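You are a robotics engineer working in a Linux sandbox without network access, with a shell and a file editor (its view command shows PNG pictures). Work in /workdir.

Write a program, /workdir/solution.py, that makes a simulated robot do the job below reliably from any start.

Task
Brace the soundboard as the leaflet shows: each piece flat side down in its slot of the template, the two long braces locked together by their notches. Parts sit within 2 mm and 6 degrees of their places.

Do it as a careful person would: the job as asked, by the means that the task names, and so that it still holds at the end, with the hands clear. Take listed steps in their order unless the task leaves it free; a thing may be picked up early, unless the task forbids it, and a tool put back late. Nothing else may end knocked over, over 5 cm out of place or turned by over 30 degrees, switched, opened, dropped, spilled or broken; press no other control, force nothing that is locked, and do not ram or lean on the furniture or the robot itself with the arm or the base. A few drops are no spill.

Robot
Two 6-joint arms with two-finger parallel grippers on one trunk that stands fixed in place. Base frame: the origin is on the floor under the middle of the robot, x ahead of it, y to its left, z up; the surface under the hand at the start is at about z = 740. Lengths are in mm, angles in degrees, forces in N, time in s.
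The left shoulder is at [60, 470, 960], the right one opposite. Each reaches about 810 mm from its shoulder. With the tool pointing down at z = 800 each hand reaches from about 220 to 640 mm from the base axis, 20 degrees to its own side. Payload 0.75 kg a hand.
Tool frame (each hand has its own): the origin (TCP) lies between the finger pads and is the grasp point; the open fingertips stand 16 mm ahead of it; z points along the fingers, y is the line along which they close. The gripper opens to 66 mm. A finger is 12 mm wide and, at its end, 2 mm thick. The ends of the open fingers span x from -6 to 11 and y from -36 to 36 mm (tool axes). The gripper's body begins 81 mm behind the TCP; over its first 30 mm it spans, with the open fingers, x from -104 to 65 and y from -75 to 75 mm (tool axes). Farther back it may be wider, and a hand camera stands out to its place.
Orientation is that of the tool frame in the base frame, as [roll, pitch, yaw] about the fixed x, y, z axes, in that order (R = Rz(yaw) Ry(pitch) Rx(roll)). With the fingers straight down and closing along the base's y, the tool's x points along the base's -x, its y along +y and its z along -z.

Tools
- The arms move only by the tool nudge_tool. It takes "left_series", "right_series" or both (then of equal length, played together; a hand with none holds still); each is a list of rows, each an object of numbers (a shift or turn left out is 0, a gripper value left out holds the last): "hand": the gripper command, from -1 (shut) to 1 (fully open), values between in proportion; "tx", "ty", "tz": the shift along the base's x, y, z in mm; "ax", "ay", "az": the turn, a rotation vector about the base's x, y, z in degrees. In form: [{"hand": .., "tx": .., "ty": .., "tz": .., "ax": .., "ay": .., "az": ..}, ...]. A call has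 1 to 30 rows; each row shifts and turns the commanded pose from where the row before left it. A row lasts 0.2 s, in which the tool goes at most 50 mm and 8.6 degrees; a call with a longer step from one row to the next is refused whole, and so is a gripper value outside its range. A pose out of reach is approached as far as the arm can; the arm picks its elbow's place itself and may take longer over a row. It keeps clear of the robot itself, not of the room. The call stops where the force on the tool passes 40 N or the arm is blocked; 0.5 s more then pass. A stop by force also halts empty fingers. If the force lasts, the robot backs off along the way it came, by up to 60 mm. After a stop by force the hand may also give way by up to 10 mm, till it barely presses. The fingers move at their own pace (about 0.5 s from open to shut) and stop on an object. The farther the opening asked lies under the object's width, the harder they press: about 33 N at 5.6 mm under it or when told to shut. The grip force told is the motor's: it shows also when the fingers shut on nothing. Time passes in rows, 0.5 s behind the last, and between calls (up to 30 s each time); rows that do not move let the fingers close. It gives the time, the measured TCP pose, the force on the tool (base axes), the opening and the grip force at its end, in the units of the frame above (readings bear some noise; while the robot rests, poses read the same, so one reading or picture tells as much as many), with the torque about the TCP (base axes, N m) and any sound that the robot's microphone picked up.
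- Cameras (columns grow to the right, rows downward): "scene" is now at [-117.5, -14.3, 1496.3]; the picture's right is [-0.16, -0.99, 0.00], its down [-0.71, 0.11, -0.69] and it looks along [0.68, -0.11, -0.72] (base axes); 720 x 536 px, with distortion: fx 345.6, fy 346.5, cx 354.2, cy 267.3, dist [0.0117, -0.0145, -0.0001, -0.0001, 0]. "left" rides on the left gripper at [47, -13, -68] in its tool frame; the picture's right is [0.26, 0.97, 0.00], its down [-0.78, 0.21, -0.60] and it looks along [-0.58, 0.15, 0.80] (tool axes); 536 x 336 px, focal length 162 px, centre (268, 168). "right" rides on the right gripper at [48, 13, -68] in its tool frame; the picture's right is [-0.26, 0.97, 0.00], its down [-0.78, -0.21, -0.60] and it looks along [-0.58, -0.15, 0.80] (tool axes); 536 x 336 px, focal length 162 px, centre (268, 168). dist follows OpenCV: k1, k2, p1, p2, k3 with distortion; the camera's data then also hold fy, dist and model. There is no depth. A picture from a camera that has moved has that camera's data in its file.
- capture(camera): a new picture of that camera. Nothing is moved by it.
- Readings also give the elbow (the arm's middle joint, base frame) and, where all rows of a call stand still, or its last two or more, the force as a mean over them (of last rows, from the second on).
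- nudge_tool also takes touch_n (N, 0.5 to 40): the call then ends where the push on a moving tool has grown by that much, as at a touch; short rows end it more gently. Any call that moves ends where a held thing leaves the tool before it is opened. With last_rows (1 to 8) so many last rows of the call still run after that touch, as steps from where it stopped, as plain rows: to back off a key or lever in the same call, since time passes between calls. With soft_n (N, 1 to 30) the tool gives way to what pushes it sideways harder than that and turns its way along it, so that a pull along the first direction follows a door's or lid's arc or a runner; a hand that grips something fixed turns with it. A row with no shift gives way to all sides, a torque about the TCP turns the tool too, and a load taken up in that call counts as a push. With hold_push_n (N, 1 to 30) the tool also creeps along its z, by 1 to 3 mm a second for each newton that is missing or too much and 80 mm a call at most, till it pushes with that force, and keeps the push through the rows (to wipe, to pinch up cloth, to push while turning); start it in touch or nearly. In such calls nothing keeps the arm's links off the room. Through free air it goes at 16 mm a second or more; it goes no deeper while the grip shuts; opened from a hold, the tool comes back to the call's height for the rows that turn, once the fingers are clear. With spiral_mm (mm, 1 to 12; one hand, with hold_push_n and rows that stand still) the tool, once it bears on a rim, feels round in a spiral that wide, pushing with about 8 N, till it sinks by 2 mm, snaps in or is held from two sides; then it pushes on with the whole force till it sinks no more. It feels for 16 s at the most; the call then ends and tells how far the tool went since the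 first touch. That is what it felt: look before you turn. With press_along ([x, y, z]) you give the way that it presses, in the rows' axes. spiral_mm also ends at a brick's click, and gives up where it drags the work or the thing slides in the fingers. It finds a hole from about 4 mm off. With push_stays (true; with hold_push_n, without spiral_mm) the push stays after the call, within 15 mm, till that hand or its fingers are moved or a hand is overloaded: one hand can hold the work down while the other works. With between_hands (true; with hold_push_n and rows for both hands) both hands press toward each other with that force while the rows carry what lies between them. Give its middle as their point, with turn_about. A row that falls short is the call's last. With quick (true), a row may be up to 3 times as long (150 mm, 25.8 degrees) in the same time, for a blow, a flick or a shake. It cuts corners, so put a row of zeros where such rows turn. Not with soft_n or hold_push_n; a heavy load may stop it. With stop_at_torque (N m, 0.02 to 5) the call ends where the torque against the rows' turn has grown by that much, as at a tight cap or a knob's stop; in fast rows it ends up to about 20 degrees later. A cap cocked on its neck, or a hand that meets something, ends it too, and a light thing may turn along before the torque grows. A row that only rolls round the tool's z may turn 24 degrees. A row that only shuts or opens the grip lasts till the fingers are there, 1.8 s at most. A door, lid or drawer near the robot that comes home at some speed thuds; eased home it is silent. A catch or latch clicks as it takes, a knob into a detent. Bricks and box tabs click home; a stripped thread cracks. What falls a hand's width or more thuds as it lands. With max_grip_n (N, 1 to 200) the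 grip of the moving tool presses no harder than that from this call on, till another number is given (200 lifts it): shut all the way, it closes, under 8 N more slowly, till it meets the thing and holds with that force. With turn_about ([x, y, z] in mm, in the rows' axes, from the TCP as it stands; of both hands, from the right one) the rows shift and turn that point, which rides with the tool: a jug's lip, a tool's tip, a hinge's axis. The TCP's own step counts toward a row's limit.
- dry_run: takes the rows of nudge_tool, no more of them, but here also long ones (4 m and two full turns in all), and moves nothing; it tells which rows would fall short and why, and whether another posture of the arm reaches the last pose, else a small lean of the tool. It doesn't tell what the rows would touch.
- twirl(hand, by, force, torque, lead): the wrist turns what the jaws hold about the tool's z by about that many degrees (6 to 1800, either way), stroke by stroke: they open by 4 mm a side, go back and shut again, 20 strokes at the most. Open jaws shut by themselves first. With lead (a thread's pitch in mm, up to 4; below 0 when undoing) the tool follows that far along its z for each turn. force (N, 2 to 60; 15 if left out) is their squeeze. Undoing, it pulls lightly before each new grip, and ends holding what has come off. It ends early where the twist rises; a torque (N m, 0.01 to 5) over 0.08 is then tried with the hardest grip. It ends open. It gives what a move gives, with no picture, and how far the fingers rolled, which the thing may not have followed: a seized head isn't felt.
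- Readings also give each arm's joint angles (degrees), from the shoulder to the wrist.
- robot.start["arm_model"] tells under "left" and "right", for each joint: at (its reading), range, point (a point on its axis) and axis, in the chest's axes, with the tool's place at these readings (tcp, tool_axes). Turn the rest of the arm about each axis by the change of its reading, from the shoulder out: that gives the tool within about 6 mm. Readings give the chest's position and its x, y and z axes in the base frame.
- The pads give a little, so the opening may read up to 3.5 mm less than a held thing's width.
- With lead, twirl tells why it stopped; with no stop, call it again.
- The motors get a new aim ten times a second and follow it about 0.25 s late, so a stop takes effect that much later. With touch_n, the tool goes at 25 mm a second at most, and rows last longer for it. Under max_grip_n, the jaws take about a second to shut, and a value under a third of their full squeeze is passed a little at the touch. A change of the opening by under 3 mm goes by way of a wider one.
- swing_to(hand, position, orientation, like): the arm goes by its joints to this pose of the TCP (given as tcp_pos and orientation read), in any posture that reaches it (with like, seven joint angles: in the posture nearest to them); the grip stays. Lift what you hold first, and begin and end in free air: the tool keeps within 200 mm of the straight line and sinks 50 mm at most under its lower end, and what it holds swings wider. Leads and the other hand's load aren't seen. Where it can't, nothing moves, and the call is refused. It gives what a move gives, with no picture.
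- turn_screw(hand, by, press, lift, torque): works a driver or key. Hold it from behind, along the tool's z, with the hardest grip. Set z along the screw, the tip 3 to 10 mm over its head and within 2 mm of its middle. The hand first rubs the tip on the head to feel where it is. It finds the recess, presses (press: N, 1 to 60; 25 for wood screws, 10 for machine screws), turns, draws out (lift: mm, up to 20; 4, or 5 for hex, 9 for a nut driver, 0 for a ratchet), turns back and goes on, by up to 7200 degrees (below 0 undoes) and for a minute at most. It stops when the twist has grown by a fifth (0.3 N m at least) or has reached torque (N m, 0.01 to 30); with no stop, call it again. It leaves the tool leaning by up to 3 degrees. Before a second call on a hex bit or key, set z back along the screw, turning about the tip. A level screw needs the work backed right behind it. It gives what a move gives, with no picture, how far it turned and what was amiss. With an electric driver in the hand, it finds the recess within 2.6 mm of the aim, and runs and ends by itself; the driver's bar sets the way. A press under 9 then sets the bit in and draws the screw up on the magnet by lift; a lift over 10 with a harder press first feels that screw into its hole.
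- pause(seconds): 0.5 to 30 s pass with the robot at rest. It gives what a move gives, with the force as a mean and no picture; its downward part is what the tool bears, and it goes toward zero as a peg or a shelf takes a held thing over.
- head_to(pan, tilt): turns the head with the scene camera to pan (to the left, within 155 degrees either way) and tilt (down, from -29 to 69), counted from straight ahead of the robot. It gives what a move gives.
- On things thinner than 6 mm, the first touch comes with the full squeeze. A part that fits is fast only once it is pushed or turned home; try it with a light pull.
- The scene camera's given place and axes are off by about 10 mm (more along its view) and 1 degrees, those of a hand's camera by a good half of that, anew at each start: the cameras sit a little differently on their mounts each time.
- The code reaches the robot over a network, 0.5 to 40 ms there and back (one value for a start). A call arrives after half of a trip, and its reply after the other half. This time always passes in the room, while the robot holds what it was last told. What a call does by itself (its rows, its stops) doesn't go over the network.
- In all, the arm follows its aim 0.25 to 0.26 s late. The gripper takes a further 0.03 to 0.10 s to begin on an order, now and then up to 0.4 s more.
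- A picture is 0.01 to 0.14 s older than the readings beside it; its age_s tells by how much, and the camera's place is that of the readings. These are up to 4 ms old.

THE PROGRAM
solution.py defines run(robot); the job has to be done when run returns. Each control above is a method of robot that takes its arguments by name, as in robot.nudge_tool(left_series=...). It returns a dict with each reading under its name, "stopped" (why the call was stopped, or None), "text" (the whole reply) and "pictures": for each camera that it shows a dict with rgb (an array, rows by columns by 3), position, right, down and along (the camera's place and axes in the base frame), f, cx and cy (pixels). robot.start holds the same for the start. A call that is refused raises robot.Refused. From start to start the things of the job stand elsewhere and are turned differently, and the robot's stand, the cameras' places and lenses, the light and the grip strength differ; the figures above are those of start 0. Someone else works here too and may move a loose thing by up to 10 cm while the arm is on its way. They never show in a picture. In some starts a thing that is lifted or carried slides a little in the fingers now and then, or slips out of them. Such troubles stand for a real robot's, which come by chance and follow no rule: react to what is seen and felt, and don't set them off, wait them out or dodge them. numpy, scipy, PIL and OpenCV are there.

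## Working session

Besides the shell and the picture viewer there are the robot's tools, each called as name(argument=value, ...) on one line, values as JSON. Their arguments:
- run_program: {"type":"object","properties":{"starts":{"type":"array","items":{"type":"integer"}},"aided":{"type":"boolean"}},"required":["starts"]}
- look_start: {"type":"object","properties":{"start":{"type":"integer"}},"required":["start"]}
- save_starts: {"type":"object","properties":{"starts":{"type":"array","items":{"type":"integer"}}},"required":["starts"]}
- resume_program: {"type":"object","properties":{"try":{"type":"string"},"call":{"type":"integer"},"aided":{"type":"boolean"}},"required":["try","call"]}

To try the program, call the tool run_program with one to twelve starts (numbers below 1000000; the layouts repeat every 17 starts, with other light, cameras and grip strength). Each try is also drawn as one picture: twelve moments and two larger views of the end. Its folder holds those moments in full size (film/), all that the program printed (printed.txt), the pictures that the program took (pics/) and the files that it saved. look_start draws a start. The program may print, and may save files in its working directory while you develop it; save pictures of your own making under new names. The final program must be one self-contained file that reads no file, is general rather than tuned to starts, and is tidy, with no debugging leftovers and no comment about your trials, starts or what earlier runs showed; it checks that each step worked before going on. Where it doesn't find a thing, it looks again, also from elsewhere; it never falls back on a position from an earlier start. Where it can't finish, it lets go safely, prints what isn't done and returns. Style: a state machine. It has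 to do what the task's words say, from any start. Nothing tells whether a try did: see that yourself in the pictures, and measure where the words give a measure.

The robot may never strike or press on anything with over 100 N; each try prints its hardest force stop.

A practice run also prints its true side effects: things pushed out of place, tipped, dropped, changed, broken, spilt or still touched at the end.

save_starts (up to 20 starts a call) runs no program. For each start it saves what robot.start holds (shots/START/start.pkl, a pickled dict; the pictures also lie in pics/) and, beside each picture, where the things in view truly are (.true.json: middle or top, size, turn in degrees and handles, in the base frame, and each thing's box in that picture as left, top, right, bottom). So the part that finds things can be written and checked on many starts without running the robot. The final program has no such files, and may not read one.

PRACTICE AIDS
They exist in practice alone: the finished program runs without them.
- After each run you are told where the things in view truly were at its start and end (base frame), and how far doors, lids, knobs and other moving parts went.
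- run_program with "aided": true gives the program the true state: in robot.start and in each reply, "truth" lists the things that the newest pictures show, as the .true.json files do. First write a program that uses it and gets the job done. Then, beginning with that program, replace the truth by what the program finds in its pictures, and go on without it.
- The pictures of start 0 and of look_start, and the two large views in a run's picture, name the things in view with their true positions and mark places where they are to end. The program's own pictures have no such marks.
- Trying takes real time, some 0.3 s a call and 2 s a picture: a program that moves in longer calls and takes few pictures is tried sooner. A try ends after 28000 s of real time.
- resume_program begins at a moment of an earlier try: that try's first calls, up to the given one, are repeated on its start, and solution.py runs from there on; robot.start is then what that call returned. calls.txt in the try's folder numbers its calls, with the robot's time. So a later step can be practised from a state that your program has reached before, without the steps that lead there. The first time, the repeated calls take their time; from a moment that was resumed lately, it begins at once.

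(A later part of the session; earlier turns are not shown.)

```bash
cd /workdir; cat src/b_kin.py src/c_view.py; sed -n 1,80p src/d_template.py; cat tmp/dbg.py tmp/build.sh tmp/off.py tmp/t18.py
```

```text
# ----------------------------------------------------------------------------
# The arms' kinematics
# ----------------------------------------------------------------------------

SIDE = {"left": -1, "right": 1}
UPPER_ARM, ELBOW_OFFSET, FOREARM, HAND = 300.0, 60.0, 300.0, 200.0
JOINT_MIN = np.array([-175, -104, 2, -175, -105, -175.0])
JOINT_MAX = np.array([175, 70, 178, 175, 126, 175.0])
POINTING_DOWN = turn("y", 180)


def shoulder(side):
    return np.array([60.0, -470.0 * SIDE[side], 960.0])


def links(side, q):
    """The frames at the shoulder, the elbow, the wrist and the TCP."""
    sign = SIDE[side]
    upper = frame(None, shoulder(side)) @ turn("z", sign * q[0]) @ turn("y", q[1])
    elbow = upper @ shift(ELBOW_OFFSET, 0, UPPER_ARM) @ turn("y", q[2] - 90)
    wrist = elbow @ shift(FOREARM) @ turn("x", sign * q[3]) @ turn("y", q[4])
    return upper, elbow, wrist, wrist @ turn("x", sign * q[5]) @ shift(HAND) @ turn("y", 90)


def forward(side, q):
    return links(side, q)[3]


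def joints_for(side, pose):
    """The joint angles that give this pose of the TCP, or None beyond the arm's length."""
    sign = SIDE[side]
    wrist = pose[:3, 3] - HAND * pose[:3, 2] - shoulder(side)
    upper, bend = np.hypot(UPPER_ARM, ELBOW_OFFSET), np.arctan2(ELBOW_OFFSET, UPPER_ARM)
    cosine = (wrist @ wrist - upper ** 2 - FOREARM ** 2) / (2 * upper * FOREARM)
    if abs(cosine) >= 1:
        return None
    fold = np.arccos(cosine)
    lean = (np.arctan2(np.hypot(wrist[0], wrist[1]), wrist[2])
            - np.arctan2(FOREARM * np.sin(fold), upper + FOREARM * cosine))
    q = np.array([np.arctan2(wrist[1], wrist[0]), lean - bend, fold + bend]) / DEG
    rest = (turn("z", q[0]) @ turn("y", q[1] + q[2] - 90)).T[:3, :3] @ (pose @ turn("y", -90))[:3, :3]
    hand = np.array([np.arctan2(rest[1, 0], -rest[2, 0]), np.arccos(np.clip(rest[0, 0], -1, 1)),
                     np.arctan2(rest[0, 1], rest[0, 2])]) / DEG
    return np.r_[q, hand] * [sign, 1, 1, sign, 1, sign]


# ----------------------------------------------------------------------------
# Pictures, and fitting a pose to edges in them
# ----------------------------------------------------------------------------

def given_pose(picture):
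    axes = np.array([picture["right"], picture["down"], picture["along"]], float).T
    return frame(Rotation.from_matrix(axes).as_matrix(), picture["position"])


def sample(image, pixels):
    """The image's values at any array of (column, row) places."""
    places = (pixels - 0.5).astype(np.float32).reshape(-1, 1, 2)
    parts = [cv2.remap(image, places[i:i + 30000], None, cv2.INTER_LINEAR, borderMode=cv2.BORDER_REPLICATE)
             for i in range(0, len(places), 30000)]
    shape = pixels.shape[:-1] + image.shape[2:]
    return np.concatenate(parts).reshape(shape) if parts else np.zeros(shape, np.float32)


def blurred(image, sigma):
    return cv2.GaussianBlur(image.astype(np.float32), (0, 0), sigma)


def lattice(area, cell):
    return np.meshgrid(np.arange(area[0], area[1], cell), np.arange(area[2], area[3], cell), indexing="ij")


def ramp(values, low, high):
    return np.clip((values - low) / (high - low), 0, 1)


class Camera:
    """A lens at a pose. The robot hides some of its pixels, and pieces cover some more."""

    def __init__(self, picture, pose):
        self.pose = pose
        self.focal = np.array([picture["f"], picture.get("fy", picture["f"])])
        self.centre = np.array([picture["cx"], picture["cy"]])
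        self.dist = np.array(picture.get("dist", np.zeros(5)), float)
        self.size = np.array(np.shape(picture["rgb"])[1::-1])
        self.hidden = self.covered = np.zeros(self.size[::-1], np.float32)

    @property
    def eye(self):
        return self.pose[:3, 3]

    def lens(self, local):
        flat = local[..., :2] / np.maximum(local[..., 2:], 1e-3)
        if self.dist.any():
            r2 = np.minimum((flat ** 2).sum(-1, keepdims=True), 2.5)
            flat = flat * (1 + r2 * (self.dist[0] + r2 * (self.dist[1] + r2 * self.dist[4])))
        return np.clip(flat * self.focal + self.centre, -5000, 5000)

    def project(self, points, pose=None):
        return self.lens(apply(inverse(self.pose if pose is None else pose), points))

    def sees(self, pixels):
        return ((pixels > 3) & (pixels < self.size - 3)).all(-1) & (sample(self.hidden, pixels) < 0.3)

    def normals(self, points, tangents, across):
        """Pixels of edge points, the edges' normals there, and pixels per mm along across."""
        pixels = self.project(points)
        along = unit(self.project(points + 0.05 * tangents) - pixels)
        normals = np.stack([along[:, 1], -along[:, 0]], -1)
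        scale = ((self.project(points + 0.05 * across) - pixels) * normals).sum(1) / 0.05
        return pixels, normals * np.where(scale < 0, -1, 1)[:, None], abs(scale)

    def slopes(self, points, normals, pose):
        """How far points move along their normals in the picture for a step of a pose that carries them."""
        pixels = self.project(points)
        pull = np.stack([((self.project(points + 0.01 * axis) - pixels) * normals).sum(1) / 0.01
                         for axis in np.eye(3)], -1)
        return np.c_[pull @ pose[:3, :3], DEG * np.cross(points - pose[:3, 3], pull) @ pose[:3, :3]]


class View(Camera):
    """A picture, with how sure its camera's pose is."""

    def __init__(self, name, picture, pose, spread, gains=(1, 1, 1)):
        super().__init__(picture, pose)
        self.name, self.spread, self.located = name, spread, False
        self.raw = np.asarray(picture["rgb"], np.float32)[..., :3]
        self.balance(gains)

    def balance(self, gains):
        self.rgb = blurred(self.raw * np.array(gains, np.float32), 0.6)
        self.blurs = {}

    def layers(self, blur):
        """For each pixel: how pale it is, how much like fresh wood, and whether the robot leaves it free."""
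        if blur not in self.blurs:
            red, green, blue = (blurred(self.rgb, blur) if blur else self.rgb).transpose(2, 0, 1) + 5
            woody = ramp(red / green, 0.85, 1.0) * ramp(red / green, 1.62, 1.42) * ramp(blue / red, 0.9, 0.78)
            seen = np.pad(1 - self.hidden[2:-2, 2:-2], 2)
            self.blurs[blur] = np.dstack([np.log(green + blue), woody, seen]).astype(np.float32)
        return self.blurs[blur]


def strongest_step(rise, places, reach):
    """The place and height of the best peak in each row of rise; near ones are preferred."""
    rows = np.arange(len(rise))
    peak = np.zeros(rise.shape, bool)
    peak[:, 1:-1] = (rise[:, 1:-1] >= rise[:, :-2]) & (rise[:, 1:-1] > rise[:, 2:])
    best = np.argmax(rise * peak * (1 - 0.4 * (places / reach) ** 2), 1)
    height = (rise * peak)[rows, best]
    weight = np.maximum(rise - 0.6 * height[:, None], 0) * (abs(places - places[best][:, None]) < 1.1)
    return (weight * places).sum(1) / np.maximum(weight.sum(1), 1e-6), height


def jacobian(function, x, step=1e-3):
    value = function(x)
    return value, np.stack([(function(x + step * axis) - value) / step for axis in np.eye(len(x))], -1)


def robust_fit(misses, x, prior, noise, rounds=3):
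    """Gauss-Newton on misses(x) with outliers damped; prior is the information of x about 0."""
    for _ in range(rounds):
        value, slope = jacobian(misses, x)
        weight = 1 / (1 + (value / noise) ** 2) ** 2 / noise ** 2
        information = (slope.T * weight) @ slope + prior
        x = x - np.linalg.solve(information, slope.T @ (weight * value) + prior @ x)
    return x, np.linalg.inv(information)


def anneal(score, spread, blurs, seed=0, count=400):
    """Search for the step with the best score(steps, blur), from wide to narrow."""
    random = np.random.default_rng(seed)
    mean, scatter = np.zeros(len(spread)), spread
    information = np.linalg.inv(spread)
    for blur in blurs:
        steps = random.multivariate_normal(mean, scatter, count, method="eigh")
        steps[0] = mean
        merit = score(steps, blur) - 0.002 * np.einsum("ni,ij,nj->n", steps, information, steps)
        best = steps[np.argsort(-merit)[:count // 12]]
        mean, scatter = best.mean(0), 0.9 * np.cov(best.T) + 0.3 * scatter
    return mean


def spread_of(*sigmas):
    return np.diag(np.array(sigmas, float) ** 2)


# ----------------------------------------------------------------------------
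# The template. Its frame lies on the floor of the slots where the long braces
# cross; x runs to the neck.
# ----------------------------------------------------------------------------

BENCH_Z = 740.0
BOARD_Z = 752.0
FLOOR_Z = 755.0
SLOT_DEPTH = 2.8
BOARD_BOX = (-258.0, 208.0, -165.0, 165.0)
NOTCH_AT = 26.0
SOUND_HOLE = (70.0, 43.85)
OUTLINE = (202.0, 203.2, 201.4, 191.7, 172.3, 147.2, 119.7, 98.2, 95.0,
           108.1, 134.6, 164.7, 188.3, 204.0, 213.6, 216.4, 214.8, 213.4)
OUTLINE_ANGLES = (0, 13.21, 22.97, 31.17, 38.35, 45.28, 53.32, 66.88, 83.93,
                  99.46, 111.34, 120.0, 127.98, 136.2, 144.96, 155.11, 168.48, 180)

# name: kind of piece, x, y, turn, length, width; in the leaflet's order
SLOTS = {
    "bridge plate": ("bridge plate", -75.1, 0.0, 90, 85.1, 33.1),
    "notched long brace": ("notched long brace", -18.45, -18.45, 45, 293.5, 8.9),
    "lapped long brace": ("lapped long brace", -18.45, 18.45, -45, 293.5, 8.9),
    "long tone bar": ("long tone bar", -134.0, -13.0, 74, 197.5, 8.9),
    "short tone bar": ("short tone bar", -177.7, 17.0, 74, 141.6, 8.9),
    "far lower finger brace": ("finger brace", -11.0, 59.0, 45, 45.3, 7.9),
    "near lower finger brace": ("finger brace", -11.0, -59.0, -45, 45.3, 7.9),
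    "far upper finger brace": ("finger brace", 93.0, 53.0, 0, 45.3, 7.9),
    "near upper finger brace": ("finger brace", 93.0, -53.0, 0, 45.3, 7.9),
    "flat neck brace": ("flat neck brace", 157.0, 0.0, 90, 121.1, 19.0),
    "thick cross bar": ("thick cross bar", 128.0, 0.0, 90, 171.3, 11.9),
}
ORANGE = np.array([160.0, 95.0, 55.0])


def slot_pose(name):
    return flat_pose(*SLOTS[name][1:3], 0, SLOTS[name][3])


def outline(count):
    """Points round the template's edge, and the outward normals there."""
    curve = CubicSpline(np.array(OUTLINE_ANGLES) * DEG, OUTLINE, bc_type="clamped")
    angle = np.linspace(-np.pi, np.pi, count, endpoint=False)
    radius, slope = curve(abs(angle))[:, None], (curve(abs(angle), 1) * np.sign(angle))[:, None]
    out = np.c_[np.cos(angle), np.sin(angle), 0 * angle]
    round_ = np.c_[-np.sin(angle), np.cos(angle), 0 * angle]
    return radius * out - [20, 0, 0], unit(radius * out - slope * round_)


def template_edges():
    """Points where dark meets orange, the normals into the orange, its width, and the slots' names."""
    parts = [(*outline(360), 6.0, "")]
    angle = np.linspace(0, 2 * np.pi, 80, endpoint=False)
    ring = np.c_[np.cos(angle), np.sin(angle), 0 * angle]
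    parts.append((ring * SOUND_HOLE[1] + [SOUND_HOLE[0], 0, 0], -ring, 4.0, ""))
    for name, (_, _, _, _, length, width) in SLOTS.items():
        pose = slot_pose(name)
        along = np.linspace(2.5 - length / 2, length / 2 - 2.5, int(length / 4))
        if "long brace" in name:
            along = along[abs(along - NOTCH_AT) > 8]
        across = np.linspace(2.5 - width / 2, width / 2 - 2.5, max(3, int(width / 3)))
        for sign in (1, -1):
            for x, y, axis, room in ((along, sign * width / 2, 1, width), (sign * length / 2, across, 0, length)):
                points = apply(pose, np.stack(np.broadcast_arrays(x, y, 0.0), -1))
                parts.append((points, np.tile(-sign * pose[:3, axis], (len(points), 1)), room, name))
    return (np.vstack([p[0] for p in parts]), np.vstack([p[1] for p in parts]),
            np.concatenate([[p[2]] * len(p[0]) for p in parts]),
            np.concatenate([[p[3]] * len(p[0]) for p in parts]))


def orangeness(rgb):
    red, green = rgb[..., 0], rgb[..., 1]
    return ramp((red - green) / (red + 25), 0.19, 0.30) * ramp(red, 50, 85)


class Template:
    """The template's place on the bench; it also tells where a camera truly is."""

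    def __init__(self, pose):
        self.pose = pose
        points, normals, self.room, self.names = template_edges()


import pickle, time
np.set_printoptions(precision=2, suppress=True, linewidth=220)
LOG = []; CALLS = []
_print = print
def print(*a):
    with open("log.txt", "a") as f: _print(*a, file=f)
    if str(a[0]).startswith(("Not done", "All pieces", "cpu")): _print(*a)
def debug(tag, rig, arm, goal):
    print("  %-8s" % tag, offset(goal, arm.pose @ arm.hold if arm.load else arm.pose), "F", np.array(arm.reading("contact_force")), "open", arm.opening, "call", NCALL[0])
def debug_check(piece, fit, goal, sideways, heights):
    print("  CHECK", piece.kind, "side %.1f" % sideways, heights, "blur %.2f" % piece.shape.blur(fit.spread), "share %.2f" % fit.share, len(fit.views), offset(goal, fit.pose))
NCALL = [0]
class Spy:
    def __init__(self, robot): self._r = robot
    def __getattr__(self, name):
        v = getattr(self._r, name)
        if name in ("start", "Refused"): return v
        def f(**kw):
            NCALL[0] += 1; r = v(**kw)
            if r.get("stopped"): print("STOP", NCALL[0], name, r["stopped"])
            elif "sound" in r.get("text", "").lower() or "thud" in r.get("text", ""): print("SOUND", NCALL[0], [l for l in r["text"].split("\n") if "sound" in l.lower() or "thud" in l])
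            return r
        return f
_measure = measure
NPIC = [0]
def draw(fit, tag):
    ims = []
    for v in fit.views:
        k = 3; px = v.project(apply(fit.pose, fit.shape.points)); c = np.clip(np.median(px, 0), [110, 70], v.size - [110, 70]).astype(int)
        if fit.shape.length > 100: k = 1.25; im = v.raw; o = np.zeros(2)
        else: im = v.raw[c[1] - 70:c[1] + 70, c[0] - 110:c[0] + 110]; o = c - [110, 70]
        im = cv2.resize(np.uint8(im[..., ::-1]), None, fx=k, fy=k, interpolation=cv2.INTER_CUBIC)
        for p in (px - o) * k: cv2.circle(im, (int(p[0]), int(p[1])), 0, (255, 0, 0), -1)
        im = cv2.resize(im, (660, 420)); cv2.putText(im, "%s %s %.2f" % (tag, v.name, fit.share), (3, 16), 0, .5, (0, 255, 255), 1); ims.append(im)
    NPIC[0] += 1; cv2.imwrite("fit%03d.jpg" % NPIC[0], np.hstack(ims[-4:]))
def measure(rig, piece, views, expected, spread):
    for v in views:
        if not hasattr(v, "u8"): v.u8, v.hid = np.uint8(v.raw), v.hidden > 0
    LOG.append(dict(kind=piece.kind, expected=expected, spread=spread, others=[(o.kind, o.pose) for o in rig.standing(piece)], T=rig.template.pose,
                    views=[dict(name=v.name, raw=v.u8, pose=v.pose, spread=v.spread, hidden=v.hid, located=v.located, f=v.focal[0], c=v.centre) for v in views]))
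    fit = _measure(rig, piece, views, expected, spread)
    draw(fit, piece.kind)
    print("  fit%03d" % NPIC[0], piece.kind, offset(expected, fit.pose), "sd", np.sqrt(np.diag(fit.spread)), "hits", [len(h) for h in fit.hits], fit.shown, "share %.2f strain %.0f" % (fit.share, fit.strain), [int(v.located) for v in views])
    return fit
_take = take
def take(rig, piece, move):
    g = move.grip
    print("TAKE", piece.kind, piece.pose[:3, 3].round(1), "yaw %.0f tilt %.0f" % (yaw_of(piece.pose), np.arccos(piece.pose[2, 2]) / DEG), g.arm.side, "along", g.along, "heading", g.heading, "pitch", g.pitch, "open", move.approach.opening, "askew", offset(g.pose, move.approach.tool)[3:].round(), "->", move.slot or move.goal[:3, 3].round(), "lean", move.lean, "call", NCALL[0], "t", rig.reading["clock"], "cpu %.0f wall %.0f" % (time.process_time(), time.time() - T0))
    return _take(rig, piece, move)
_nc = notch_contrasts
def notch_contrasts(view, pose):
    r = _nc(view, pose); print("  notch test", np.array(r)); return r
T0 = time.time()
def run(robot):
    try: Job(Spy(robot)).run()
    except Exception:
        import traceback; print("CRASH", traceback.format_exc()); raise
    finally: pickle.dump(LOG, open("log.pkl", "wb")); print("cpu %.0f wall %.0f" % (time.process_time(), time.time() - T0))
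cd /workdir; cat src/*.py tmp/dbg.py > solution.py; python -c "import solution"
from crop import *
from PIL import Image
def pic(f):
    d=json.load(open(f.replace('.png','.json'))); d['rgb']=np.array(Image.open(f).convert('RGB')); return d
class R: pass
def rebuild(run,n,scene=1):
    s=int(run.split('start')[1]); r=R(); r.start=pickle.load(open(f'../shots/{s%17}/start.pkl','rb')); rig=Rig(r)
    e=load(run)[n-1]; fs=sorted(glob.glob(f'../runs/{run}/pics/*_scene.png')); p=pic(fs[scene])
    v=View('scene',p,given_pose(p),None); rig.template=T=Template.search(v); v.balance(T.gains(v)); rig.scene=v; rig.ground=Ground(T,v)
    rig.pieces=[Piece(k,p) for k,p in e['others']]
    piece=Piece(e['kind'],e['expected']); rig.pieces.append(piece)
    return rig,piece,e
from dev import *
TP=pickle.load(open('TP.pkl','rb'))
class R: pass
for s in (list(map(int,sys.argv[1:])) or range(17)):
    r=R(); r.start=st=pickle.load(open(f'../shots/{s}/start.pkl','rb')); rig=Rig(r)
    pic=st['pictures']['scene']; v=View('scene',pic,given_pose(pic),None); rig.template=T=Template.search(v)
    v.hidden=shadow(v,rig.arms[0].parts()+rig.arms[1].parts())
    rig.ground=G=Ground(T,v); G.bare|=(G.xs<T.pose[0,3]-168)|(G.ys>T.pose[1,3]+262)
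    tr=json.load(open(f'../shots/{s}/pics/000_scene.true.json'))['things']
    rig.pieces=[Piece(t['name'],flat_pose(*t['centre'][:2],t['centre'][2]-t['size'][2]/2,t['yaw'])) for t in tr if t['name'] in SHAPES]
    for p in rig.pieces: p.pose[2,3]=max(p.pose[2,3],740)
    print('start',s,T.pose[:2,3].round(),'front',round(G.xs[G.bench].min()-T.pose[0,3]))
    for name,(kind,*_) in SLOTS.items():
        out=[]; t0=time.time()
        for leg in range(3):
            ps=[p for p in rig.pieces if p.kind==kind and not p.slot]
            if not ps: break
            p=ps[0] if leg==0 else p
            cost,m=Planner(rig,p,name).best()
            if not m:
                pl=Planner(rig,p,name); out.append('NONE at %s yaw %.0f; takes %d ends %d rests %d reach %s'%(p.pose[:3,3].round(),yaw_of(p.pose),sum(pl.taking(g,p.pose)[0]<np.inf for g in pl.grips),sum(e[0]<np.inf for e in pl.ends.values()),len(list(pl.resting_places())),
                   [round(max(g.arm.solve(p.pose@g.pose)[1] for g in pl.grips if g.arm is a),1) for a in rig.arms])+' bench y %s'%[G.ys[G.bench].min(),G.ys[G.bench].max()]); p.slot=name; p.pose=T.slot(name); break
            g=m.grip; sk=offset(g.pose,m.approach.tool)[3:]
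            out.append('%s a%d h%d p%d sk%d%s c%.1f'%(g.arm.side[0],g.along,g.heading,g.pitch,norm(sk),(' lean%d'%m.lean if m.lean else '') if m.slot else ' ->'+str((inverse(T.pose)@m.goal)[:2,3].round()),cost))
            p.pose=m.goal
            if m.slot: p.slot=name; break
        if out and ((len(out)>1 and 'lapped' not in name) or 'NONE' in out[0] or 'lean' in out[0] or 'sk0' not in out[0]): print('   %-24s'%name,' | '.join(out),'%.1fs'%(time.time()-t0))
```

```bash
cd /workdir; ls runs | tail -20; for d in runs/015_*; do echo "== $d"; grep -E "Setback|Not done|All pieces|CRASH" $d/log.txt | cut -c1-110 | uniq -c | head -14; done; cat tmp/lg.sh; sed -n 80,208p src/d_template.py
```

```text
012_start0
012_start3
012_start6
012_start9
013_start0
014_start0
014_start3
015_start0
015_start1
015_start10
015_start11
015_start12
015_start14
015_start15
015_start2
015_start5
015_start6
015_start7
015_start8
016_start2
== runs/015_start0
      1 All pieces are in their slots.
== runs/015_start1
      1 Setback: the finger brace didn't go in
      1 Setback: the finger brace isn't where it should be
     20 Setback: the right arm finds no way
      1 Not done: near upper finger brace, flat neck brace, thick cross bar
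== runs/015_start10
     17 Setback: the bridge plate isn't where it should be
      1 Not done: bridge plate, notched long brace, lapped long brace, long tone bar, short tone bar, far lower finger
== runs/015_start11
      1 Setback: the notched long brace didn't go in
      9 Setback: the left arm finds no way
      1 Setback: the finger brace isn't seated
      1 Setback: the right arm stopped in row 6 (right hand): the held thing left the tool; the commanded pose is now 
      4 Setback: the finger brace didn't go in
      1 Not done: far lower finger brace, near lower finger brace, far upper finger brace, near upper finger brace, fl
== runs/015_start12
      1 Setback: the bridge plate isn't where it should be
     15 Setback: no hand can bring the bridge plate to its slot
      1 Not done: bridge plate, notched long brace, lapped long brace, long tone bar, short tone bar, far lower finger
== runs/015_start14
      1 Setback: the bridge plate isn't where it should be
     17 Setback: no hand can bring the finger brace to its slot
      1 Not done: far lower finger brace, near lower finger brace, far upper finger brace, near upper finger brace, fl
== runs/015_start15
      1 Setback: the bridge plate isn't where it should be
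      1 Setback: no hand can bring the bridge plate to its slot
      1 Setback: the bridge plate isn't where it should be
      4 Setback: the bridge plate isn't to be found
      1 Not done: bridge plate, notched long brace, lapped long brace, long tone bar, short tone bar, far lower finger
== runs/015_start2
      1 Setback: the notched long brace didn't go in
     17 Setback: no hand can bring the finger brace to its slot
      1 Not done: near upper finger brace, flat neck brace, thick cross bar
== runs/015_start5
      1 Setback: the notched long brace didn't go in
      4 Setback: the lapped long brace didn't go in
      1 Setback: the lapped long brace isn't where it should be
      3 Setback: the lapped long brace isn't to be found
      1 Not done: lapped long brace, long tone bar, short tone bar, far lower finger brace, near lower finger brace, f
== runs/015_start6
      1 Setback: the bridge plate isn't where it should be
     14 Setback: no hand can bring the bridge plate to its slot
      1 Not done: bridge plate, notched long brace, lapped long brace, long tone bar, short tone bar, far lower finger
== runs/015_start7
      1 Setback: the long tone bar didn't go in
      4 Setback: the finger brace didn't go in
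     17 Setback: the right arm finds no way
      1 Not done: far lower finger brace, near lower finger brace, far upper finger brace, near upper finger brace, fl
== runs/015_start8
      1 Setback: the long tone bar didn't go in
     22 Setback: the left arm finds no way
      1 Not done: short tone bar, far lower finger brace, near lower finger brace, far upper finger brace, near upper 
grep -E "^(TAKE|Setback|STOP|SOUND|Not done|All |NOTE|CRASH)|^  (${2:-XXX})" /workdir/runs/$1/log.txt | sed -E 's/ t [0-9.]+ cpu.*//; s/ askew \[0. 0. 0.\]//; s/  +/ /g' | cut -c1-${3:-170} | uniq -c | sed -E 's/^ +1 //'
        points, normals, self.room, self.names = template_edges()
        self.points, self.normals = apply(pose, points), normals @ pose[:3, :3].T
        self.filled = []

    @classmethod
    def search(cls, view):
        """Find the template in a picture of the whole bench; None where it doesn't show."""
        cell, area, half = 4.0, (0, 1100, -800, 800), 68
        xs, ys = lattice(area, cell)
        pixels = view.project(np.dstack([xs, ys, 0 * xs + FLOOR_Z]))
        seen = sample(view.rgb, pixels) * view.sees(pixels)[..., None]
        seen = blurred(np.dstack([seen[..., 0] - seen[..., 1], 0.4 * seen[..., 0]]), 0.8)
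        best = (0.0, None)
        for yaw in range(0, 360, 4):
            sketch = cls.sketch(yaw, cell, half)
            match = cv2.matchTemplate(seen, sketch, cv2.TM_CCOEFF_NORMED)
            _, value, _, (column, row) = cv2.minMaxLoc(match)
            if value > best[0]:
                best = value, flat_pose(area[0] + (row + half) * cell, area[2] + (column + half) * cell,
                                        FLOOR_Z, yaw)
        if best[0] < 0.25:
            return None
        template, given = cls(best[1]), view.pose
        view.spread = spread_of(10, 10, 10, 1.5, 1.5, 1.5)
        if not template.locate(view):
            return None
        pose = given @ inverse(view.pose) @ template.pose
        template = cls(flat_pose(pose[0, 3], pose[1, 3], FLOOR_Z, yaw_of(pose)))
        view.pose = template.pose @ inverse(pose) @ given
        return template

    @staticmethod
    def sketch(yaw, cell, half):
        image = np.full((2 * half + 1, 2 * half + 1, 2), (-25, 22), np.float32)

        def fill(points, colour):
            corners = apply(turn("z", yaw), points)[:, 1::-1] / cell + half
            cv2.fillPoly(image, [np.int32(corners * 16)], colour, shift=4)

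        x0, x1, y0, y1 = BOARD_BOX
        fill(np.array([[x0, y0, 0], [x1, y0, 0], [x1, y1, 0], [x0, y1, 0]]), (30, 60))
        points, normals = outline(60)
        fill(points + 5 * normals, (55, 60))
        fill(points - 2 * normals, (12, 26))
        angle = np.linspace(0, 2 * np.pi, 20)
        fill(np.c_[np.cos(angle), np.sin(angle), 0 * angle] * SOUND_HOLE[1] + [SOUND_HOLE[0], 0, 0], (30, 60))
        for name, (*_, length, width) in SLOTS.items():
            box = np.array([[-1, -1, 0], [1, -1, 0], [1, 1, 0], [-1, 1, 0]]) * [length / 2, width / 2 - 2, 0]
            fill(apply(slot_pose(name), box), (55, 60))
        return blurred(image, 0.8)

    def slot(self, name):
        return self.pose @ slot_pose(name)

    def open_edges(self):
        return ~np.isin(self.names, self.filled)

    def match(self, view, reach):
        """The edge points that are found, where, the normals, and how many ought to show."""
        towards = ((view.eye - self.points) * self.normals).sum(1)
        points = self.points + np.outer(towards < 0, [0, 0, SLOT_DEPTH])
        pixels, normals, scale = view.normals(points, np.cross(self.normals, [0, 0, 1]), self.normals)
        showing = (self.room - SLOT_DEPTH * abs(towards) / max(view.eye[2] - FLOOR_Z, 1)) * scale
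        keep = self.open_edges() & (showing > (1.5 if view.name == "scene" else 3)) & view.sees(pixels)
        keep &= sample(view.covered, pixels) < 0.3
        points, pixels, normals = points[keep], pixels[keep], normals[keep]
        places = np.arange(-reach - 1.5, reach + 1.51, 0.25)
        rgb = sample(view.rgb, pixels[:, None] + places[:, None] * normals[:, None])
        rise = rgb[:, 8:-4, 0] - rgb[:, 4:-8, 0]
        if view.name != "scene":
            rise = rise * (orangeness(rgb[:, 12:]) > 0.1)
        place, height = strongest_step(rise, places[6:-6], reach)
        found = height > 7
        return points[found], (pixels + place[:, None] * normals)[found], normals[found], len(points)

    def coarse_step(self, view, start, spread, seed):
        keep = np.flatnonzero(self.open_edges())[::3]
        bright = apply(inverse(start), self.points[keep] + 3 * self.normals[keep])
        dark = apply(inverse(start), self.points[keep] - 7 * self.normals[keep])
        orange = orangeness(view.rgb) * (1 - view.hidden)
        count = max(view.sees(view.lens(bright)).sum(), 20)

        def score(steps, blur):
            poses, image = twists(steps), np.pad(blurred(orange, blur)[1:-1, 1:-1], 1)
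            sums = [sample(image, view.lens((points - poses[:, None, :3, 3]) @ poses[:, :3, :3])).sum(1)
                    for points in (bright, dark)]
            return (sums[0] - sums[1]) / count

        blurs = np.array([5, 5, 4, 4, 3, 3, 2, 2, 1.5, 1.5, 1]) * (0.4 if view.name == "scene" else 1)
        return anneal(score, spread, blurs, seed)

    def locate(self, view, attempts=3):
        """Correct the view's pose by the template's edges; False where too little of them shows."""
        start, spread = view.pose, view.spread
        prior, best = np.linalg.inv(spread), None
        if self.match(view, 2)[3] < 30:
            return False
        for attempt in range(attempts + 1):
            step = self.coarse_step(view, start, spread, attempt) if attempt else np.zeros(6)
            for reach in (6, 4, 2.5, 2, 1.5):
                view.pose = start @ twist(step)
                points, pixels, normals, showing = self.match(view, reach)

                def misses(x):
                    return ((view.project(points, start @ twist(x)) - pixels) * normals).sum(1)

                step, scatter = robust_fit(misses, step, prior, reach / 3)
            hits = int((abs(misses(step)) < 0.5).sum())
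            if step @ prior @ step < 60 and (best is None or hits > best[0]):
                best = hits, hits / max(showing, 1), step, scatter
            if best and best[1] > 0.75 and best[0] > 60:
                break
        if not best or best[0] < 30 or best[1] < 0.45:
            view.pose = start
            return False
        view.pose, view.spread, view.located = start @ twist(best[2]), best[3], True
        return True

    def gains(self, view):
        """The gains that give the slots' floor its known colour in this view."""
        keep = self.open_edges() & (self.room > 7)
        pixels = view.project(self.points[keep] + 4 * self.normals[keep])
        colours = sample(view.raw, pixels[view.sees(pixels)])
        if len(colours) < 40:
            return None
        red = colours[:, 0] / np.maximum(colours[:, 1], 1)
        return ORANGE / np.median(colours[red >= np.median(red)], 0)
```

```bash
cd /workdir; for s in 7 8 11; do echo "== $s"; bash tmp/lg.sh 015_start$s "corner|flat|seen|CHECK" 120 | sed -E 's/ F \[.*//' | grep -v "finds no way" | head -75; done
```

```text
== 7
TAKE bridge plate [ 322.5 -424.1 751.1] yaw 75 tilt 19 right along 10 heading 0 pitch -12 open 45 -> bridge plate lean 0
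 corner [ 0.98 -1. 4.31 -0.23 -13.3 -0.46]
 flat [ 0.57 -0.09 -0.61 0.12 0.06 -0.01]
 CHECK bridge plate side 0.2 [-0.62 -0.53 0.12 0.21] blur 0.27 share 1.00 2 [-0.01 0.18 -0.21 -0.16 -0.51 0.05]
TAKE notched long brace [481.9 192.9 740.8] yaw -2 tilt 0 left along -40 heading 0 pitch 20 open 21 -> notched long brac
 corner [ -0.7 0.74 -0.09 -11.5 -0.19 -0.02]
 flat [-1.11 1.19 -1.64 0.05 0.53 0.29]
 seen [-0.62 0.47 -0.85 -0.39 -0.04 0.12]
 CHECK notched long brace side 0.3 [-0.82 -0.72 -0.3 -0.2 ] blur 0.49 share 0.99 2 [ 0.1 -0.14 -0.51 -0.7 -0.1 0.07]
TAKE lapped long brace [449.2 220.2 740.9] yaw -0 tilt 0 left along 0 heading 0 pitch 0 open 21 -> [267. -2. 740.] lean 
TAKE lapped long brace [267.3 -1.4 739.9] yaw -91 tilt 1 right along 0 heading 180 pitch 10 open 21 -> lapped long brace
 corner [ 0.66 -0.4 0.38 -7.98 -0.17 0.27]
 flat [ 0.69 0.12 -1.11 0.25 -0.21 0.07]
 seen [ 0.79 -0.08 -1.04 0.1 -0.36 -0.05]
 CHECK lapped long brace side 0.9 [-1.23 -1.2 0.34 0.36] blur 0.50 share 0.97 2 [ 0.28 -0.39 -0.43 0.19 0.31 0.19]
TAKE long tone bar [451.7 257.8 740.6] yaw 5 tilt 0 left along 0 heading 0 pitch 10 open 21 -> long tone bar lean 0 call
 corner [ 1.38 -0.55 1.17 -11.5 0.39 -0.25]
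 flat [ 1.01 -0.01 0.13 0.09 -0.03 0.08]
 seen [ 0.58 -0.32 2.23 -0.09 0.35 0.08]
Setback: the long tone bar didn't go in
 corner [ 1.85 -0.63 3.01 -11.78 -0.75 0.02]
 flat [-0.69 -0.25 0.41 0.32 0.09 -0.06]
 seen [-1.23 -0.37 0.38 -0.06 0.09 -0.03]
 CHECK long tone bar side 1.1 [-0.13 -0.07 0.24 0.31] blur 0.62 share 1.00 2 [-1.05 0.09 0.09 -0.47 0.11 0.18]
TAKE short tone bar [403.2 314.2 740.8] yaw 168 tilt 0 left along 0 heading 180 pitch 0 open 21 -> short tone bar lean 0
 corner [ 0.29 0.31 1.11 11.37 0.73 -0.01]
 flat [ 0.5 -0.17 0.03 -0.49 -0.34 0.02]
 seen [ 0.49 0.31 1.12 -0.14 0.08 -0.04]
 CHECK short tone bar side 0.7 [0.07 0.11 0.5 0.54] blur 1.65 share 1.00 2 [-0.36 0.68 0.3 0.29 0.17 0.05]
 CHECK short tone bar side 0.9 [0.04 0.04 0.41 0.42] blur 0.86 share 0.99 3 [ 0.32 -0.68 0.23 -0.02 0.15 0.15]
 CHECK short tone bar side 0.9 [0.12 0.14 0.44 0.46] blur 0.74 share 1.00 4 [ 0.34 -0.74 0.29 -0.12 0.13 0.16]
TAKE finger brace [ 544.4 -366.4 740.2] yaw 154 tilt 1 right along 0 heading 0 pitch 0 open 20 -> far lower finger brace
 corner [-1.01 1.53 3.23 13.42 2.72 0.72]
 flat [-0.58 1.58 1.83 -0.39 0.03 -0.06]
 seen [-2.03 1.48 5.38 -0.25 1.79 0.52]
Setback: the finger brace didn't go in
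 corner [ 0.28 1.6 2.72 13.98 -2.68 -0.44]
 flat [-0.12 1.65 1.03 -0.06 0.1 -0.1 ]
 seen [-0.97 1.84 5.56 0.31 -0.27 0.19]
Setback: the finger brace didn't go in
 corner [ 0.61 1.64 5.8 14.06 -2.8 0.05]
 flat [ 0.59 2.81 2.76 0.33 -0.03 0.09]
 seen [ 0.18 2.67 7.49 0.82 -1.02 0.56]
Setback: the finger brace didn't go in
 corner [-0.38 1.66 4.16 13.8 2.47 0.56]
 flat [-0.07 1.81 2.48 0.33 -0.2 0.07]
 seen [-0.23 1.64 2.79 0.43 -0.22 0.25]
Setback: the finger brace didn't go in
Not done: far lower finger brace, near lower finger brace, far upper finger brace, near upper finger brace, flat neck br
== 8
TAKE bridge plate [ 595.2 -389.6 739.6] yaw 105 tilt 0 right along 0 heading 180 pitch 20 open 45 -> [477. -23. 758.] le
TAKE bridge plate [475.3 -25.3 757.8] yaw 90 tilt 0 left along 30 heading 180 pitch 20 open 45 -> bridge plate lean 0 ca
 corner [ 0.02 -0.62 0.95 -0.38 -9.91 -0.08]
 flat [-0.17 -0.34 0.01 -0.15 0.28 0.11]
 CHECK bridge plate side 0.5 [-0.25 -0.16 0.08 0.17] blur 0.25 share 1.00 2 [-0.53 -0.5 -0.04 -0.16 0.22 0.03]
TAKE notched long brace [604.7 255.1 740.1] yaw 173 tilt 1 left along 0 heading 180 pitch 10 open 21 -> [347. 177. 740.]
TAKE notched long brace [344.5 179.1 741. ] yaw -90 tilt 1 left along -20 heading 0 pitch 20 open 21 -> notched long bra
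 corner [-0.9 1.16 0.56 11.62 0.16 0.15]
 flat [-0.88 1.45 -0.5 0.03 0.46 0.17]
 seen [-0.52 0.74 0.16 0.7 0.09 0.17]
 CHECK notched long brace side 0.1 [0.02 0.16 0.23 0.37] blur 0.52 share 1.00 2 [-0.01 0.09 0.19 -1.5 -0.03 -0. ]
TAKE lapped long brace [574.1 306.4 740.1] yaw -2 tilt 0 left along 0 heading 0 pitch 0 open 21 -> [347. 97. 740.] lean 
TAKE lapped long brace [347.2 98.6 740.4] yaw -90 tilt 0 right along 0 heading 180 pitch 35 open 21 -> lapped long brace
 corner [-1.35 -0.46 3.4 7.91 0.32 -0.12]
 flat [-1.02 -0.62 0.26 -0.13 0.14 0.12]
 seen [-0.63 -0.89 0.27 -0.43 0.23 0.35]
 CHECK lapped long brace side 0.9 [-2.19 -2.11 -0.17 -0.08] blur 1.29 share 0.91 2 [-0.67 -0.13 -1.14 -0.59 0.4 0.28]
 CHECK lapped long brace side 0.7 [-0.49 -0.45 -0.25 -0.22] blur 0.45 share 0.95 3 [-0.67 -0.67 -0.35 0.22 0.05 -0. ]
TAKE long tone bar [456. 465.5 739.9] yaw 179 tilt 1 left along 0 heading 180 pitch 10 open 21 -> long tone bar lean 0 c
 corner [-1.34 0.36 2.17 11.67 1. -0.01]
 flat [-1.09 -0.03 1.19 -0.1 0.14 -0.05]
 seen [-1.45 0.37 1.57 -0.08 0.83 0.06]
Setback: the long tone bar didn't go in
 corner [ 0.25 1.07 1.45 11.63 -0.48 -0.15]
 flat [ 0.13 0.98 0.55 -0.11 0.02 -0.06]
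 seen [-0.16 0.84 0.89 0.21 0.23 -0.19]
 CHECK long tone bar side 0.9 [0.59 0.6 0.72 0.73] blur 0.48 share 1.00 2 [0.2 0.67 0.66 0.08 0.04 0.11]
Not done: short tone bar, far lower finger brace, near lower finger brace, far upper finger brace, near upper finger bra
== 11
TAKE bridge plate [ 528.4 -455.7 745.6] yaw 90 tilt 0 right along 20 heading 0 pitch 20 open 45 -> bridge plate lean 0 c
 corner [ 0.89 -0.14 2.53 0.16 -11.26 0.09]
 flat [ 0.81 0.85 -0.07 0.28 0.28 -0.3 ]
 CHECK bridge plate side 0.5 [-0.37 -0.34 0.01 0.04] blur 0.27 share 0.99 2 [-0.16 0.19 -0.17 -0.05 -0.26 -0.4 ]
TAKE notched long brace [517.4 181.3 740.8] yaw -3 tilt 0 left along -40 heading 0 pitch 35 open 21 -> notched long brac
 corner [ 1.36 0.21 -0. -11.33 0.15 -0.12]
 flat [ 1.02 1.88 -1.44 0.08 0.43 0.41]
 seen [ 1.19 0.67 1.44 -0.3 0.25 0.19]
Setback: the notched long brace didn't go in
 corner [ -0.85 -1.04 0.68 -11.19 -0.32 -0.14]
 flat [ 0.32 0.18 -0.77 0.09 0.32 0.23]
 seen [ 0.74 0.28 -0.32 -0.19 0.03 0.07]
 CHECK notched long brace side 0.7 [-0.59 -0.53 -0.45 -0.39] blur 0.42 share 0.99 2 [ 0.71 0.33 -0.49 -0.44 0.03 0.12]
TAKE lapped long brace [534.5 219.3 741.3] yaw 2 tilt 0 left along -20 heading 0 pitch 10 open 21 -> [345. 43. 740.] lea
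TAKE lapped long brace [347.1 44.3 740.3] yaw -91 tilt 0 right along 0 heading 180 pitch 20 open 21 -> lapped long brace
 corner [ 0.81 0.04 0.28 8.05 -0.15 0.04]
 flat [ 0.56 -0.41 -0.23 -0.18 -0.36 0.14]
 seen [ 0.72 -0.39 -0.48 -0.09 0.09 0.31]
 CHECK lapped long brace side 0.8 [-0.84 -0.59 -0.42 -0.17] blur 0.55 share 0.97 2 [ 0.78 0.05 -0.51 1.79 0.09 0.26]
TAKE long tone bar [545.7 256.8 740.5] yaw -1 tilt 0 left along -24 heading 0 pitch 20 open 21 -> long tone bar lean 0 c
 corner [ 0.01 -0.71 1.66 -11.71 -0.58 -0.06]
 flat [ 0.33 -0.04 -0.09 0.11 0.29 0.13]
 seen [ 0.52 -0.46 -0.41 0.16 0.04 0.08]
 CHECK long tone bar side 0.9 [0.08 0.1 0.1 0.12] blur 0.55 share 1.00 2 [-0.37 -0.46 0.1 -0.15 0.01 0.24]
TAKE short tone bar [532.4 381. 740.1] yaw 44 tilt 0 left along -12 heading 0 pitch 20 open 21 -> short tone bar lean 0 
 corner [ -0.45 -0.58 1.44 -11.79 -0.69 0. ]
 flat [ 0.06 -0.42 0.18 0.18 0.16 0.01]
 seen [-0.27 -0.58 0.23 0.05 0.02 -0.11]
 CHECK short tone bar side 0.9 [0.15 0.16 0.41 0.41] blur 1.08 share 1.00 2 [-0.69 -0.61 0.28 -0.04 -0.1 -0.24]
 CHECK short tone bar side 0.4 [-0.66 -0.65 -0.21 -0.2 ] blur 0.63 share 0.99 3 [-0.36 0.17 -0.43 0.1 0.18 0.02]
TAKE finger brace [ 606. -431.6 739.9] yaw 168 tilt 0 right along 0 heading 180 pitch 10 open 20 -> far lower finger bra
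 corner [ 0.54 -1.32 2.62 -20.33 2.7 -0.41]
 flat [ 1.25 -1.67 2.41 -20.04 0.29 0.5 ]
 seen [ 2.52 -1.18 2.87 -19.95 -1.1 0.81]
 CHECK finger brace side 1.6 [-1.65 -1.36 2.96 3.26] blur 0.72 share 0.91 2 [ 1.5 0.78 0.8 2.38 -6.03 -0.13]
 CHECK finger brace side 2.5 [-2.25 -2.18 3.87 3.94] blur 0.42 share 0.93 3 [ 2.26 0.4 0.84 0.64 -7.99 0.51]
 CHECK finger brace side 3.0 [-1.76 -1.73 4.08 4.11] blur 0.34 share 0.90 4 [ 2.73 0.38 1.18 0.26 -7.63 0.6 ]
Setback: the finger brace isn't seated
TAKE finger brace [ 589.9 -108. 756.2] yaw 135 tilt 8 right along 0 heading 180 pitch 28 open 25 askew [-16. 1. -9.] -> 
STOP 331 nudge_tool stopped in row 6 (right hand): the held thing left the tool; the commanded pose is now the measured 
Setback: the right arm stopped in row 6 (right hand): the held thing left the tool; the commanded pose is now the measur
TAKE finger brace [ 628.2 -586.9 739.6] yaw 11 tilt 0 right along 0 heading 0 pitch 10 open 20 -> far lower finger brace
 corner [ 2.11 3.38 11.16 21.12 -2.85 -0.38]
 flat [ 2.45 3.45 10.9 20.83 -0.24 -0.07]
 seen [ 1.64 4.11 13.4 20.94 2.57 0.58]
Setback: the finger brace didn't go in
 corner [ 6.21 1.93 9.65 20.57 1.75 0.31]
 flat [ 7.26 1.23 9.07 20.6 -0.54 -0.55]
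 seen [ 7.39 1.76 9.92 20.78 0.16 -0.29]
Setback: the finger brace didn't go in
 corner [-1.07 1.64 8.1 20.5 2.25 0.45]
 flat [-0.82 1.34 7.63 20.4 -0.26 0.01]
 seen [-0.91 1.31 8.59 20.46 -0.37 -0.08]
Setback: the finger brace didn't go in
 corner [ 0.3 -0.15 7.46 20.04 -2.7 -0.69]
 flat [ 0.95 1.05 7.12 20.28 0.04 -0.05]
 seen [ 0.47 1.22 7.97 20.5 0.3 0.15]
Setback: the finger brace didn't go in
TAKE finger brace [442.7 -77.6 757.9] yaw -46 tilt 0 left along 0 heading 0 pitch 28 open 20 -> [344. -77. 740.] lean 0 
TAKE finger brace [343.6 -75.9 740.1] yaw -91 tilt 1 left along 0 heading 0 pitch 20 open 20 -> [345. 3. 740.] lean 0 ca
TAKE finger brace [344.3 3.3 740. ] yaw -91 tilt 0 left along 0 heading 0 pitch 10 open 20 -> [415. 42. 758.] lean 0 cal
TAKE finger brace [414.2 44.5 757.9] yaw -91 tilt 0 left along 0 heading 0 pitch 10 open 20 -> [345. 3. 740.] lean 0 cal
TAKE finger brace [346.7 1.1 739.9] yaw -91 tilt 0 left along 0 heading 0 pitch 10 open 20 -> [415. 42. 758.] lean 0 cal
TAKE finger brace [415.4 42.7 758.6] yaw -91 tilt 0 left along 0 heading 0 pitch 10 open 20 -> [345. 3. 740.] lean 0 cal
TAKE finger brace [344.1 4.1 740.2] yaw -91 tilt 0 left along 0 heading 0 pitch 10 open 20 -> [415. 42. 758.] lean 0 cal
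TAKE finger brace [414.7 43.3 758.5] yaw -91 tilt 0 left along 0 heading 0 pitch 10 open 20 -> [345. 3. 740.] lean 0 cal
Not done: far lower finger brace, near lower finger brace, far upper finger brace, near upper finger brace, flat neck br
```

```bash
cd /workdir; for s in 0 1 2 5 7 8 11 14; do echo "== $s"; bash tmp/lg.sh 015_start$s "hover|notch  |corner|flat|seen|CHECK" 130 | awk '/TAKE/{p=($0 ~ /lapped long brace lean/)} p' | sed -E 's/ open [0-9.]+ call.*//' | head -26; done
```

```text
== 0
TAKE lapped long brace [317.3 39.9 740.7] yaw -91 tilt 0 right along 0 heading 180 pitch 10 open 21 -> lapped long brace lean 0 ca
 hover [-0.22 1.78 19.54 8.05 -0.02 -0.25] F [ 9.2 8.7 -2.1]
 notch [ 3.77 -0.11 6.11 7.87 -0.91 -0.08] F [-3.8 -8.3 10.1]
 notch [-0.51 0.48 4.61 7.97 -0.41 -0.04] F [-8. -8.6 5.1]
 corner [ 0.52 1.26 -0.9 8.09 -0.31 -0.11] F [ 3.9 -1.4 8.8]
 flat [ 0.42 0.19 -1.1 -0.18 -0.44 0.1 ] F [ 0. 0.7 10. ]
 seen [ 0.03 -0.01 1.32 0.38 0.09 0.07] F [-2.8 -2.9 -0.4]
 CHECK lapped long brace side 0.6 [-0.73 -0.48 -0.3 -0.05] blur 0.53 share 0.96 2 [-0.25 0.07 -0.39 1.79 0.09 0.2 ]
== 1
TAKE lapped long brace [264.1 -7.7 740.1] yaw -90 tilt 0 right along 0 heading 180 pitch 0 open 21 -> lapped long brace lean 0 cal
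 hover [ 0.34 1.4 19.55 8.08 0.06 0.08] F [ 7.1 7.6 -3.8]
 notch [ 2.05 -1. 7.25 7.89 -0.33 0.17] F [ 1.1 -2. 8.9]
 notch [-1.16 -0.25 3.32 7.91 -0.06 -0.16] F [-3.7 -5.4 2.4]
 corner [ 0.55 0.31 -0.16 8.01 -0.25 0.04] F [ 0.6 -4.8 6. ]
 flat [ 0.55 -0.16 -0.71 -0.06 -0.21 -0.04] F [-5.1 -2.9 8.7]
 seen [ 1.22 0.4 -0.72 0.17 -0.16 -0.05] F [ 4.3 3.8 -1.7]
 CHECK lapped long brace side 1.2 [-1.04 -0.94 -0.01 0.1 ] blur 0.58 share 0.94 2 [ 1.22 0.57 -0.47 0.78 0.2 0.21]
== 2
TAKE lapped long brace [293.8 49.2 740.9] yaw -90 tilt 0 right along 0 heading 180 pitch 10 open 21 -> lapped long brace lean 0 ca
 hover [ 0.42 0.91 19.05 7.88 -0.16 -0.16] F [ 4.2 4.6 -2.4]
 notch [ 2.78 -0.17 6.5 8.08 -0.55 -0.07] F [-1.8 -3.9 9.2]
 notch [-1.02 0.12 3.33 7.9 -0.43 0.25] F [-8.5 -7.4 2.3]
 corner [-0.14 1.07 -0.66 7.97 -0.05 -0.1 ] F [-1.7 -6.3 7.3]
 flat [-0.44 -0.04 -0.94 -0.16 -0.1 0.13] F [-3.3 -1.4 10.5]
 seen [-0.1 0.05 -0.77 -0.05 -0.21 -0.04] F [-0.4 -0.3 1. ]
 CHECK lapped long brace side 1.2 [-0.89 -0.64 -0.54 -0.29] blur 0.54 share 0.95 2 [-0.41 0.48 -0.59 2.51 0.06 0.27]
== 5
TAKE lapped long brace [319.6 27.3 740.3] yaw -90 tilt 0 right along 0 heading 180 pitch 10 open 21 -> lapped long brace lean 0 ca
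 hover [-0.22 1.98 19.88 7.98 0.04 -0.06] F [-3.3 -2.1 1.4]
 notch [ 3.44 -0.04 6.58 7.98 -0.64 0.05] F [ 0.2 -2.5 9.8]
 notch [-1.39 0.19 5.07 7.97 -0.24 0.01] F [-8.9 -8.5 5.8]
 corner [-1.01 0.56 4.23 8.12 0.17 0. ] F [ 5.3 0.3 11.2]
 flat [-1.34 -0.18 2.87 -0.12 0.24 0.09] F [-0.4 -0.6 15.5]
 seen [-0.47 -0.04 3.73 0.49 -1.67 -0.19] F [5.2 4.3 3.3]
Setback: the lapped long brace didn't go in
 hover [-0.28 1.01 19.42 7.97 -0.04 0.01] F [ 9.6 7.5 -2.7]
 notch [ 1.41 0.5 3.34 8.03 -0.22 0.21] F [-1.5 -3.8 6.3]
 corner [ 0.37 0.74 1.8 7.84 -0.34 -0.26] F [ -5.3 -10.4 9.6]
 flat [ 0.22 0.42 0.18 -0.07 0.03 0.1 ] F [-6.5 -3.2 10. ]
 seen [ 0.68 0.02 1.25 0.92 -0.63 0.06] F [7.5 5. 2.2]
Setback: the lapped long brace didn't go in
 hover [ 0.56 -1.62 19.29 -8.12 -0.11 -0.17] F [11.2 5.9 -2.2]
 notch [-0.58 6.55 10.45 -7.83 0.49 -0.51] F [-5.6 -2.7 11.3]
 notch [-1.36 5.08 3.57 -7.64 -0.02 -0.3 ] F [-6. -5.2 3.8]
 corner [-2.13 4.92 3.55 -7.74 0.44 -0.01] F [-8.8 -2.3 8.9]
 flat [-1.66 6.88 3.03 0.4 0.6 -0.26] F [ 5.8 1.3 14.8]
 seen [-1.53 7.4 2.93 0.16 0.3 -0.13] F [ 3.8 2.2 -0.1]
Setback: the lapped long brace didn't go in
 hover [ 0.23 -1.16 19.19 -8. -0.23 0.08] F [ 0.1 -1.2 -3.9]
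 notch [-1.51 8.75 10.96 -7.81 0.74 -0.8 ] F [ 1.4 2.2 12. ]
 notch [-1.58 8.02 11.06 -7.71 0.72 -0.62] F [ 1. -0.1 10.7]
 notch [-3.34 7.44 11.16 -7.7 0.83 -0.62] F [-3.4 -3. 8.3]
 notch [-2.21 6.85 10.66 -7.8 1.2 -0.42] F [ 9.7 5.7 11.1]
== 7
TAKE lapped long brace [267.3 -1.4 739.9] yaw -91 tilt 1 right along 0 heading 180 pitch 10 open 21 -> lapped long brace lean 0 ca
 hover [-0.12 -0.98 19.7 -8.08 0.15 0.03] F [ 8. 6.3 -3.5]
 notch [ 1.22 -0.39 2.07 -8.1 -0.35 -0.03] F [-4.3 -0.5 5.3]
 corner [ 0.66 -0.4 0.38 -7.98 -0.17 0.27] F [-8.4 -1.9 8.8]
 flat [ 0.69 0.12 -1.11 0.25 -0.21 0.07] F [-1.2 -2. 11.5]
 seen [ 0.79 -0.08 -1.04 0.1 -0.36 -0.05] F [-4.2 -4.6 0. ]
 CHECK lapped long brace side 0.9 [-1.23 -1.2 0.34 0.36] blur 0.50 share 0.97 2 [ 0.28 -0.39 -0.43 0.19 0.31 0.19]
== 8
TAKE lapped long brace [347.2 98.6 740.4] yaw -90 tilt 0 right along 0 heading 180 pitch 35 open 21 -> lapped long brace lean 0 ca
 hover [-0.02 1.78 20.07 8.09 -0.06 0.02] F [ 9.7 9.9 -3.7]
 notch [-0.01 -0.76 3.68 7.77 0.01 -0.08] F [ 0.1 -3.1 6. ]
 corner [-1.35 -0.46 3.4 7.91 0.32 -0.12] F [-3.7 -7.7 8.8]
 flat [-1.02 -0.62 0.26 -0.13 0.14 0.12] F [-5.6 -4.3 9.7]
 seen [-0.63 -0.89 0.27 -0.43 0.23 0.35] F [-4.2 -3.4 0.3]
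 CHECK lapped long brace side 0.9 [-2.19 -2.11 -0.17 -0.08] blur 1.29 share 0.91 2 [-0.67 -0.13 -1.14 -0.59 0.4 0.28]
 CHECK lapped long brace side 0.7 [-0.49 -0.45 -0.25 -0.22] blur 0.45 share 0.95 3 [-0.67 -0.67 -0.35 0.22 0.05 -0. ]
== 11
TAKE lapped long brace [347.1 44.3 740.3] yaw -91 tilt 0 right along 0 heading 180 pitch 20 open 21 -> lapped long brace lean 0 ca
 hover [-0.14 2.03 19.82 8.08 0.13 0.03] F [ 5.7 3. -2.8]
 notch [ 1.35 -0.69 6.68 8.07 -0.35 0.21] F [-1.1 -4.2 7.1]
 notch [ 0.45 -0.22 2.83 7.9 -0.66 0.08] F [-4.5 -3.6 1.8]
 corner [ 0.81 0.04 0.28 8.05 -0.15 0.04] F [-0.8 -3.8 7.9]
 flat [ 0.56 -0.41 -0.23 -0.18 -0.36 0.14] F [-6.6 -3.5 8.9]
 seen [ 0.72 -0.39 -0.48 -0.09 0.09 0.31] F [-2.6 -1.2 -0.3]
 CHECK lapped long brace side 0.8 [-0.84 -0.59 -0.42 -0.17] blur 0.55 share 0.97 2 [ 0.78 0.05 -0.51 1.79 0.09 0.26]
== 14
TAKE lapped long brace [373.2 10.7 740.7] yaw -90 tilt 1 right along 0 heading 180 pitch 28 open 21 -> lapped long brace lean 0 ca
 hover [ 0.35 1.72 19.94 8.18 0.22 -0.02] F [ 9.1 8.3 -2.2]
 notch [ 1.07 -0.34 6.88 7.92 -0.02 -0.1 ] F [ 2.4 -3.3 7.2]
 notch [ 0.28 0.57 0.81 7.78 -0.42 -0.08] F [-7.8 -8.2 3.2]
 corner [ 0.45 1.09 0.08 7.92 -0.02 -0.22] F [ 7.2 0.8 10.1]
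 flat [-0.21 -0.16 -0.4 -0.14 0.03 -0.02] F [-1.1 0. 10.7]
 seen [-0.1 -0.54 -0.22 0.34 0.19 0.31] F [-3. -3.1 0.6]
 CHECK lapped long brace side 1.1 [-0.82 -0.73 -0.24 -0.15] blur 0.68 share 0.97 2 [-0.51 -0.51 -0.48 -0.66 0.11 0.23]
```

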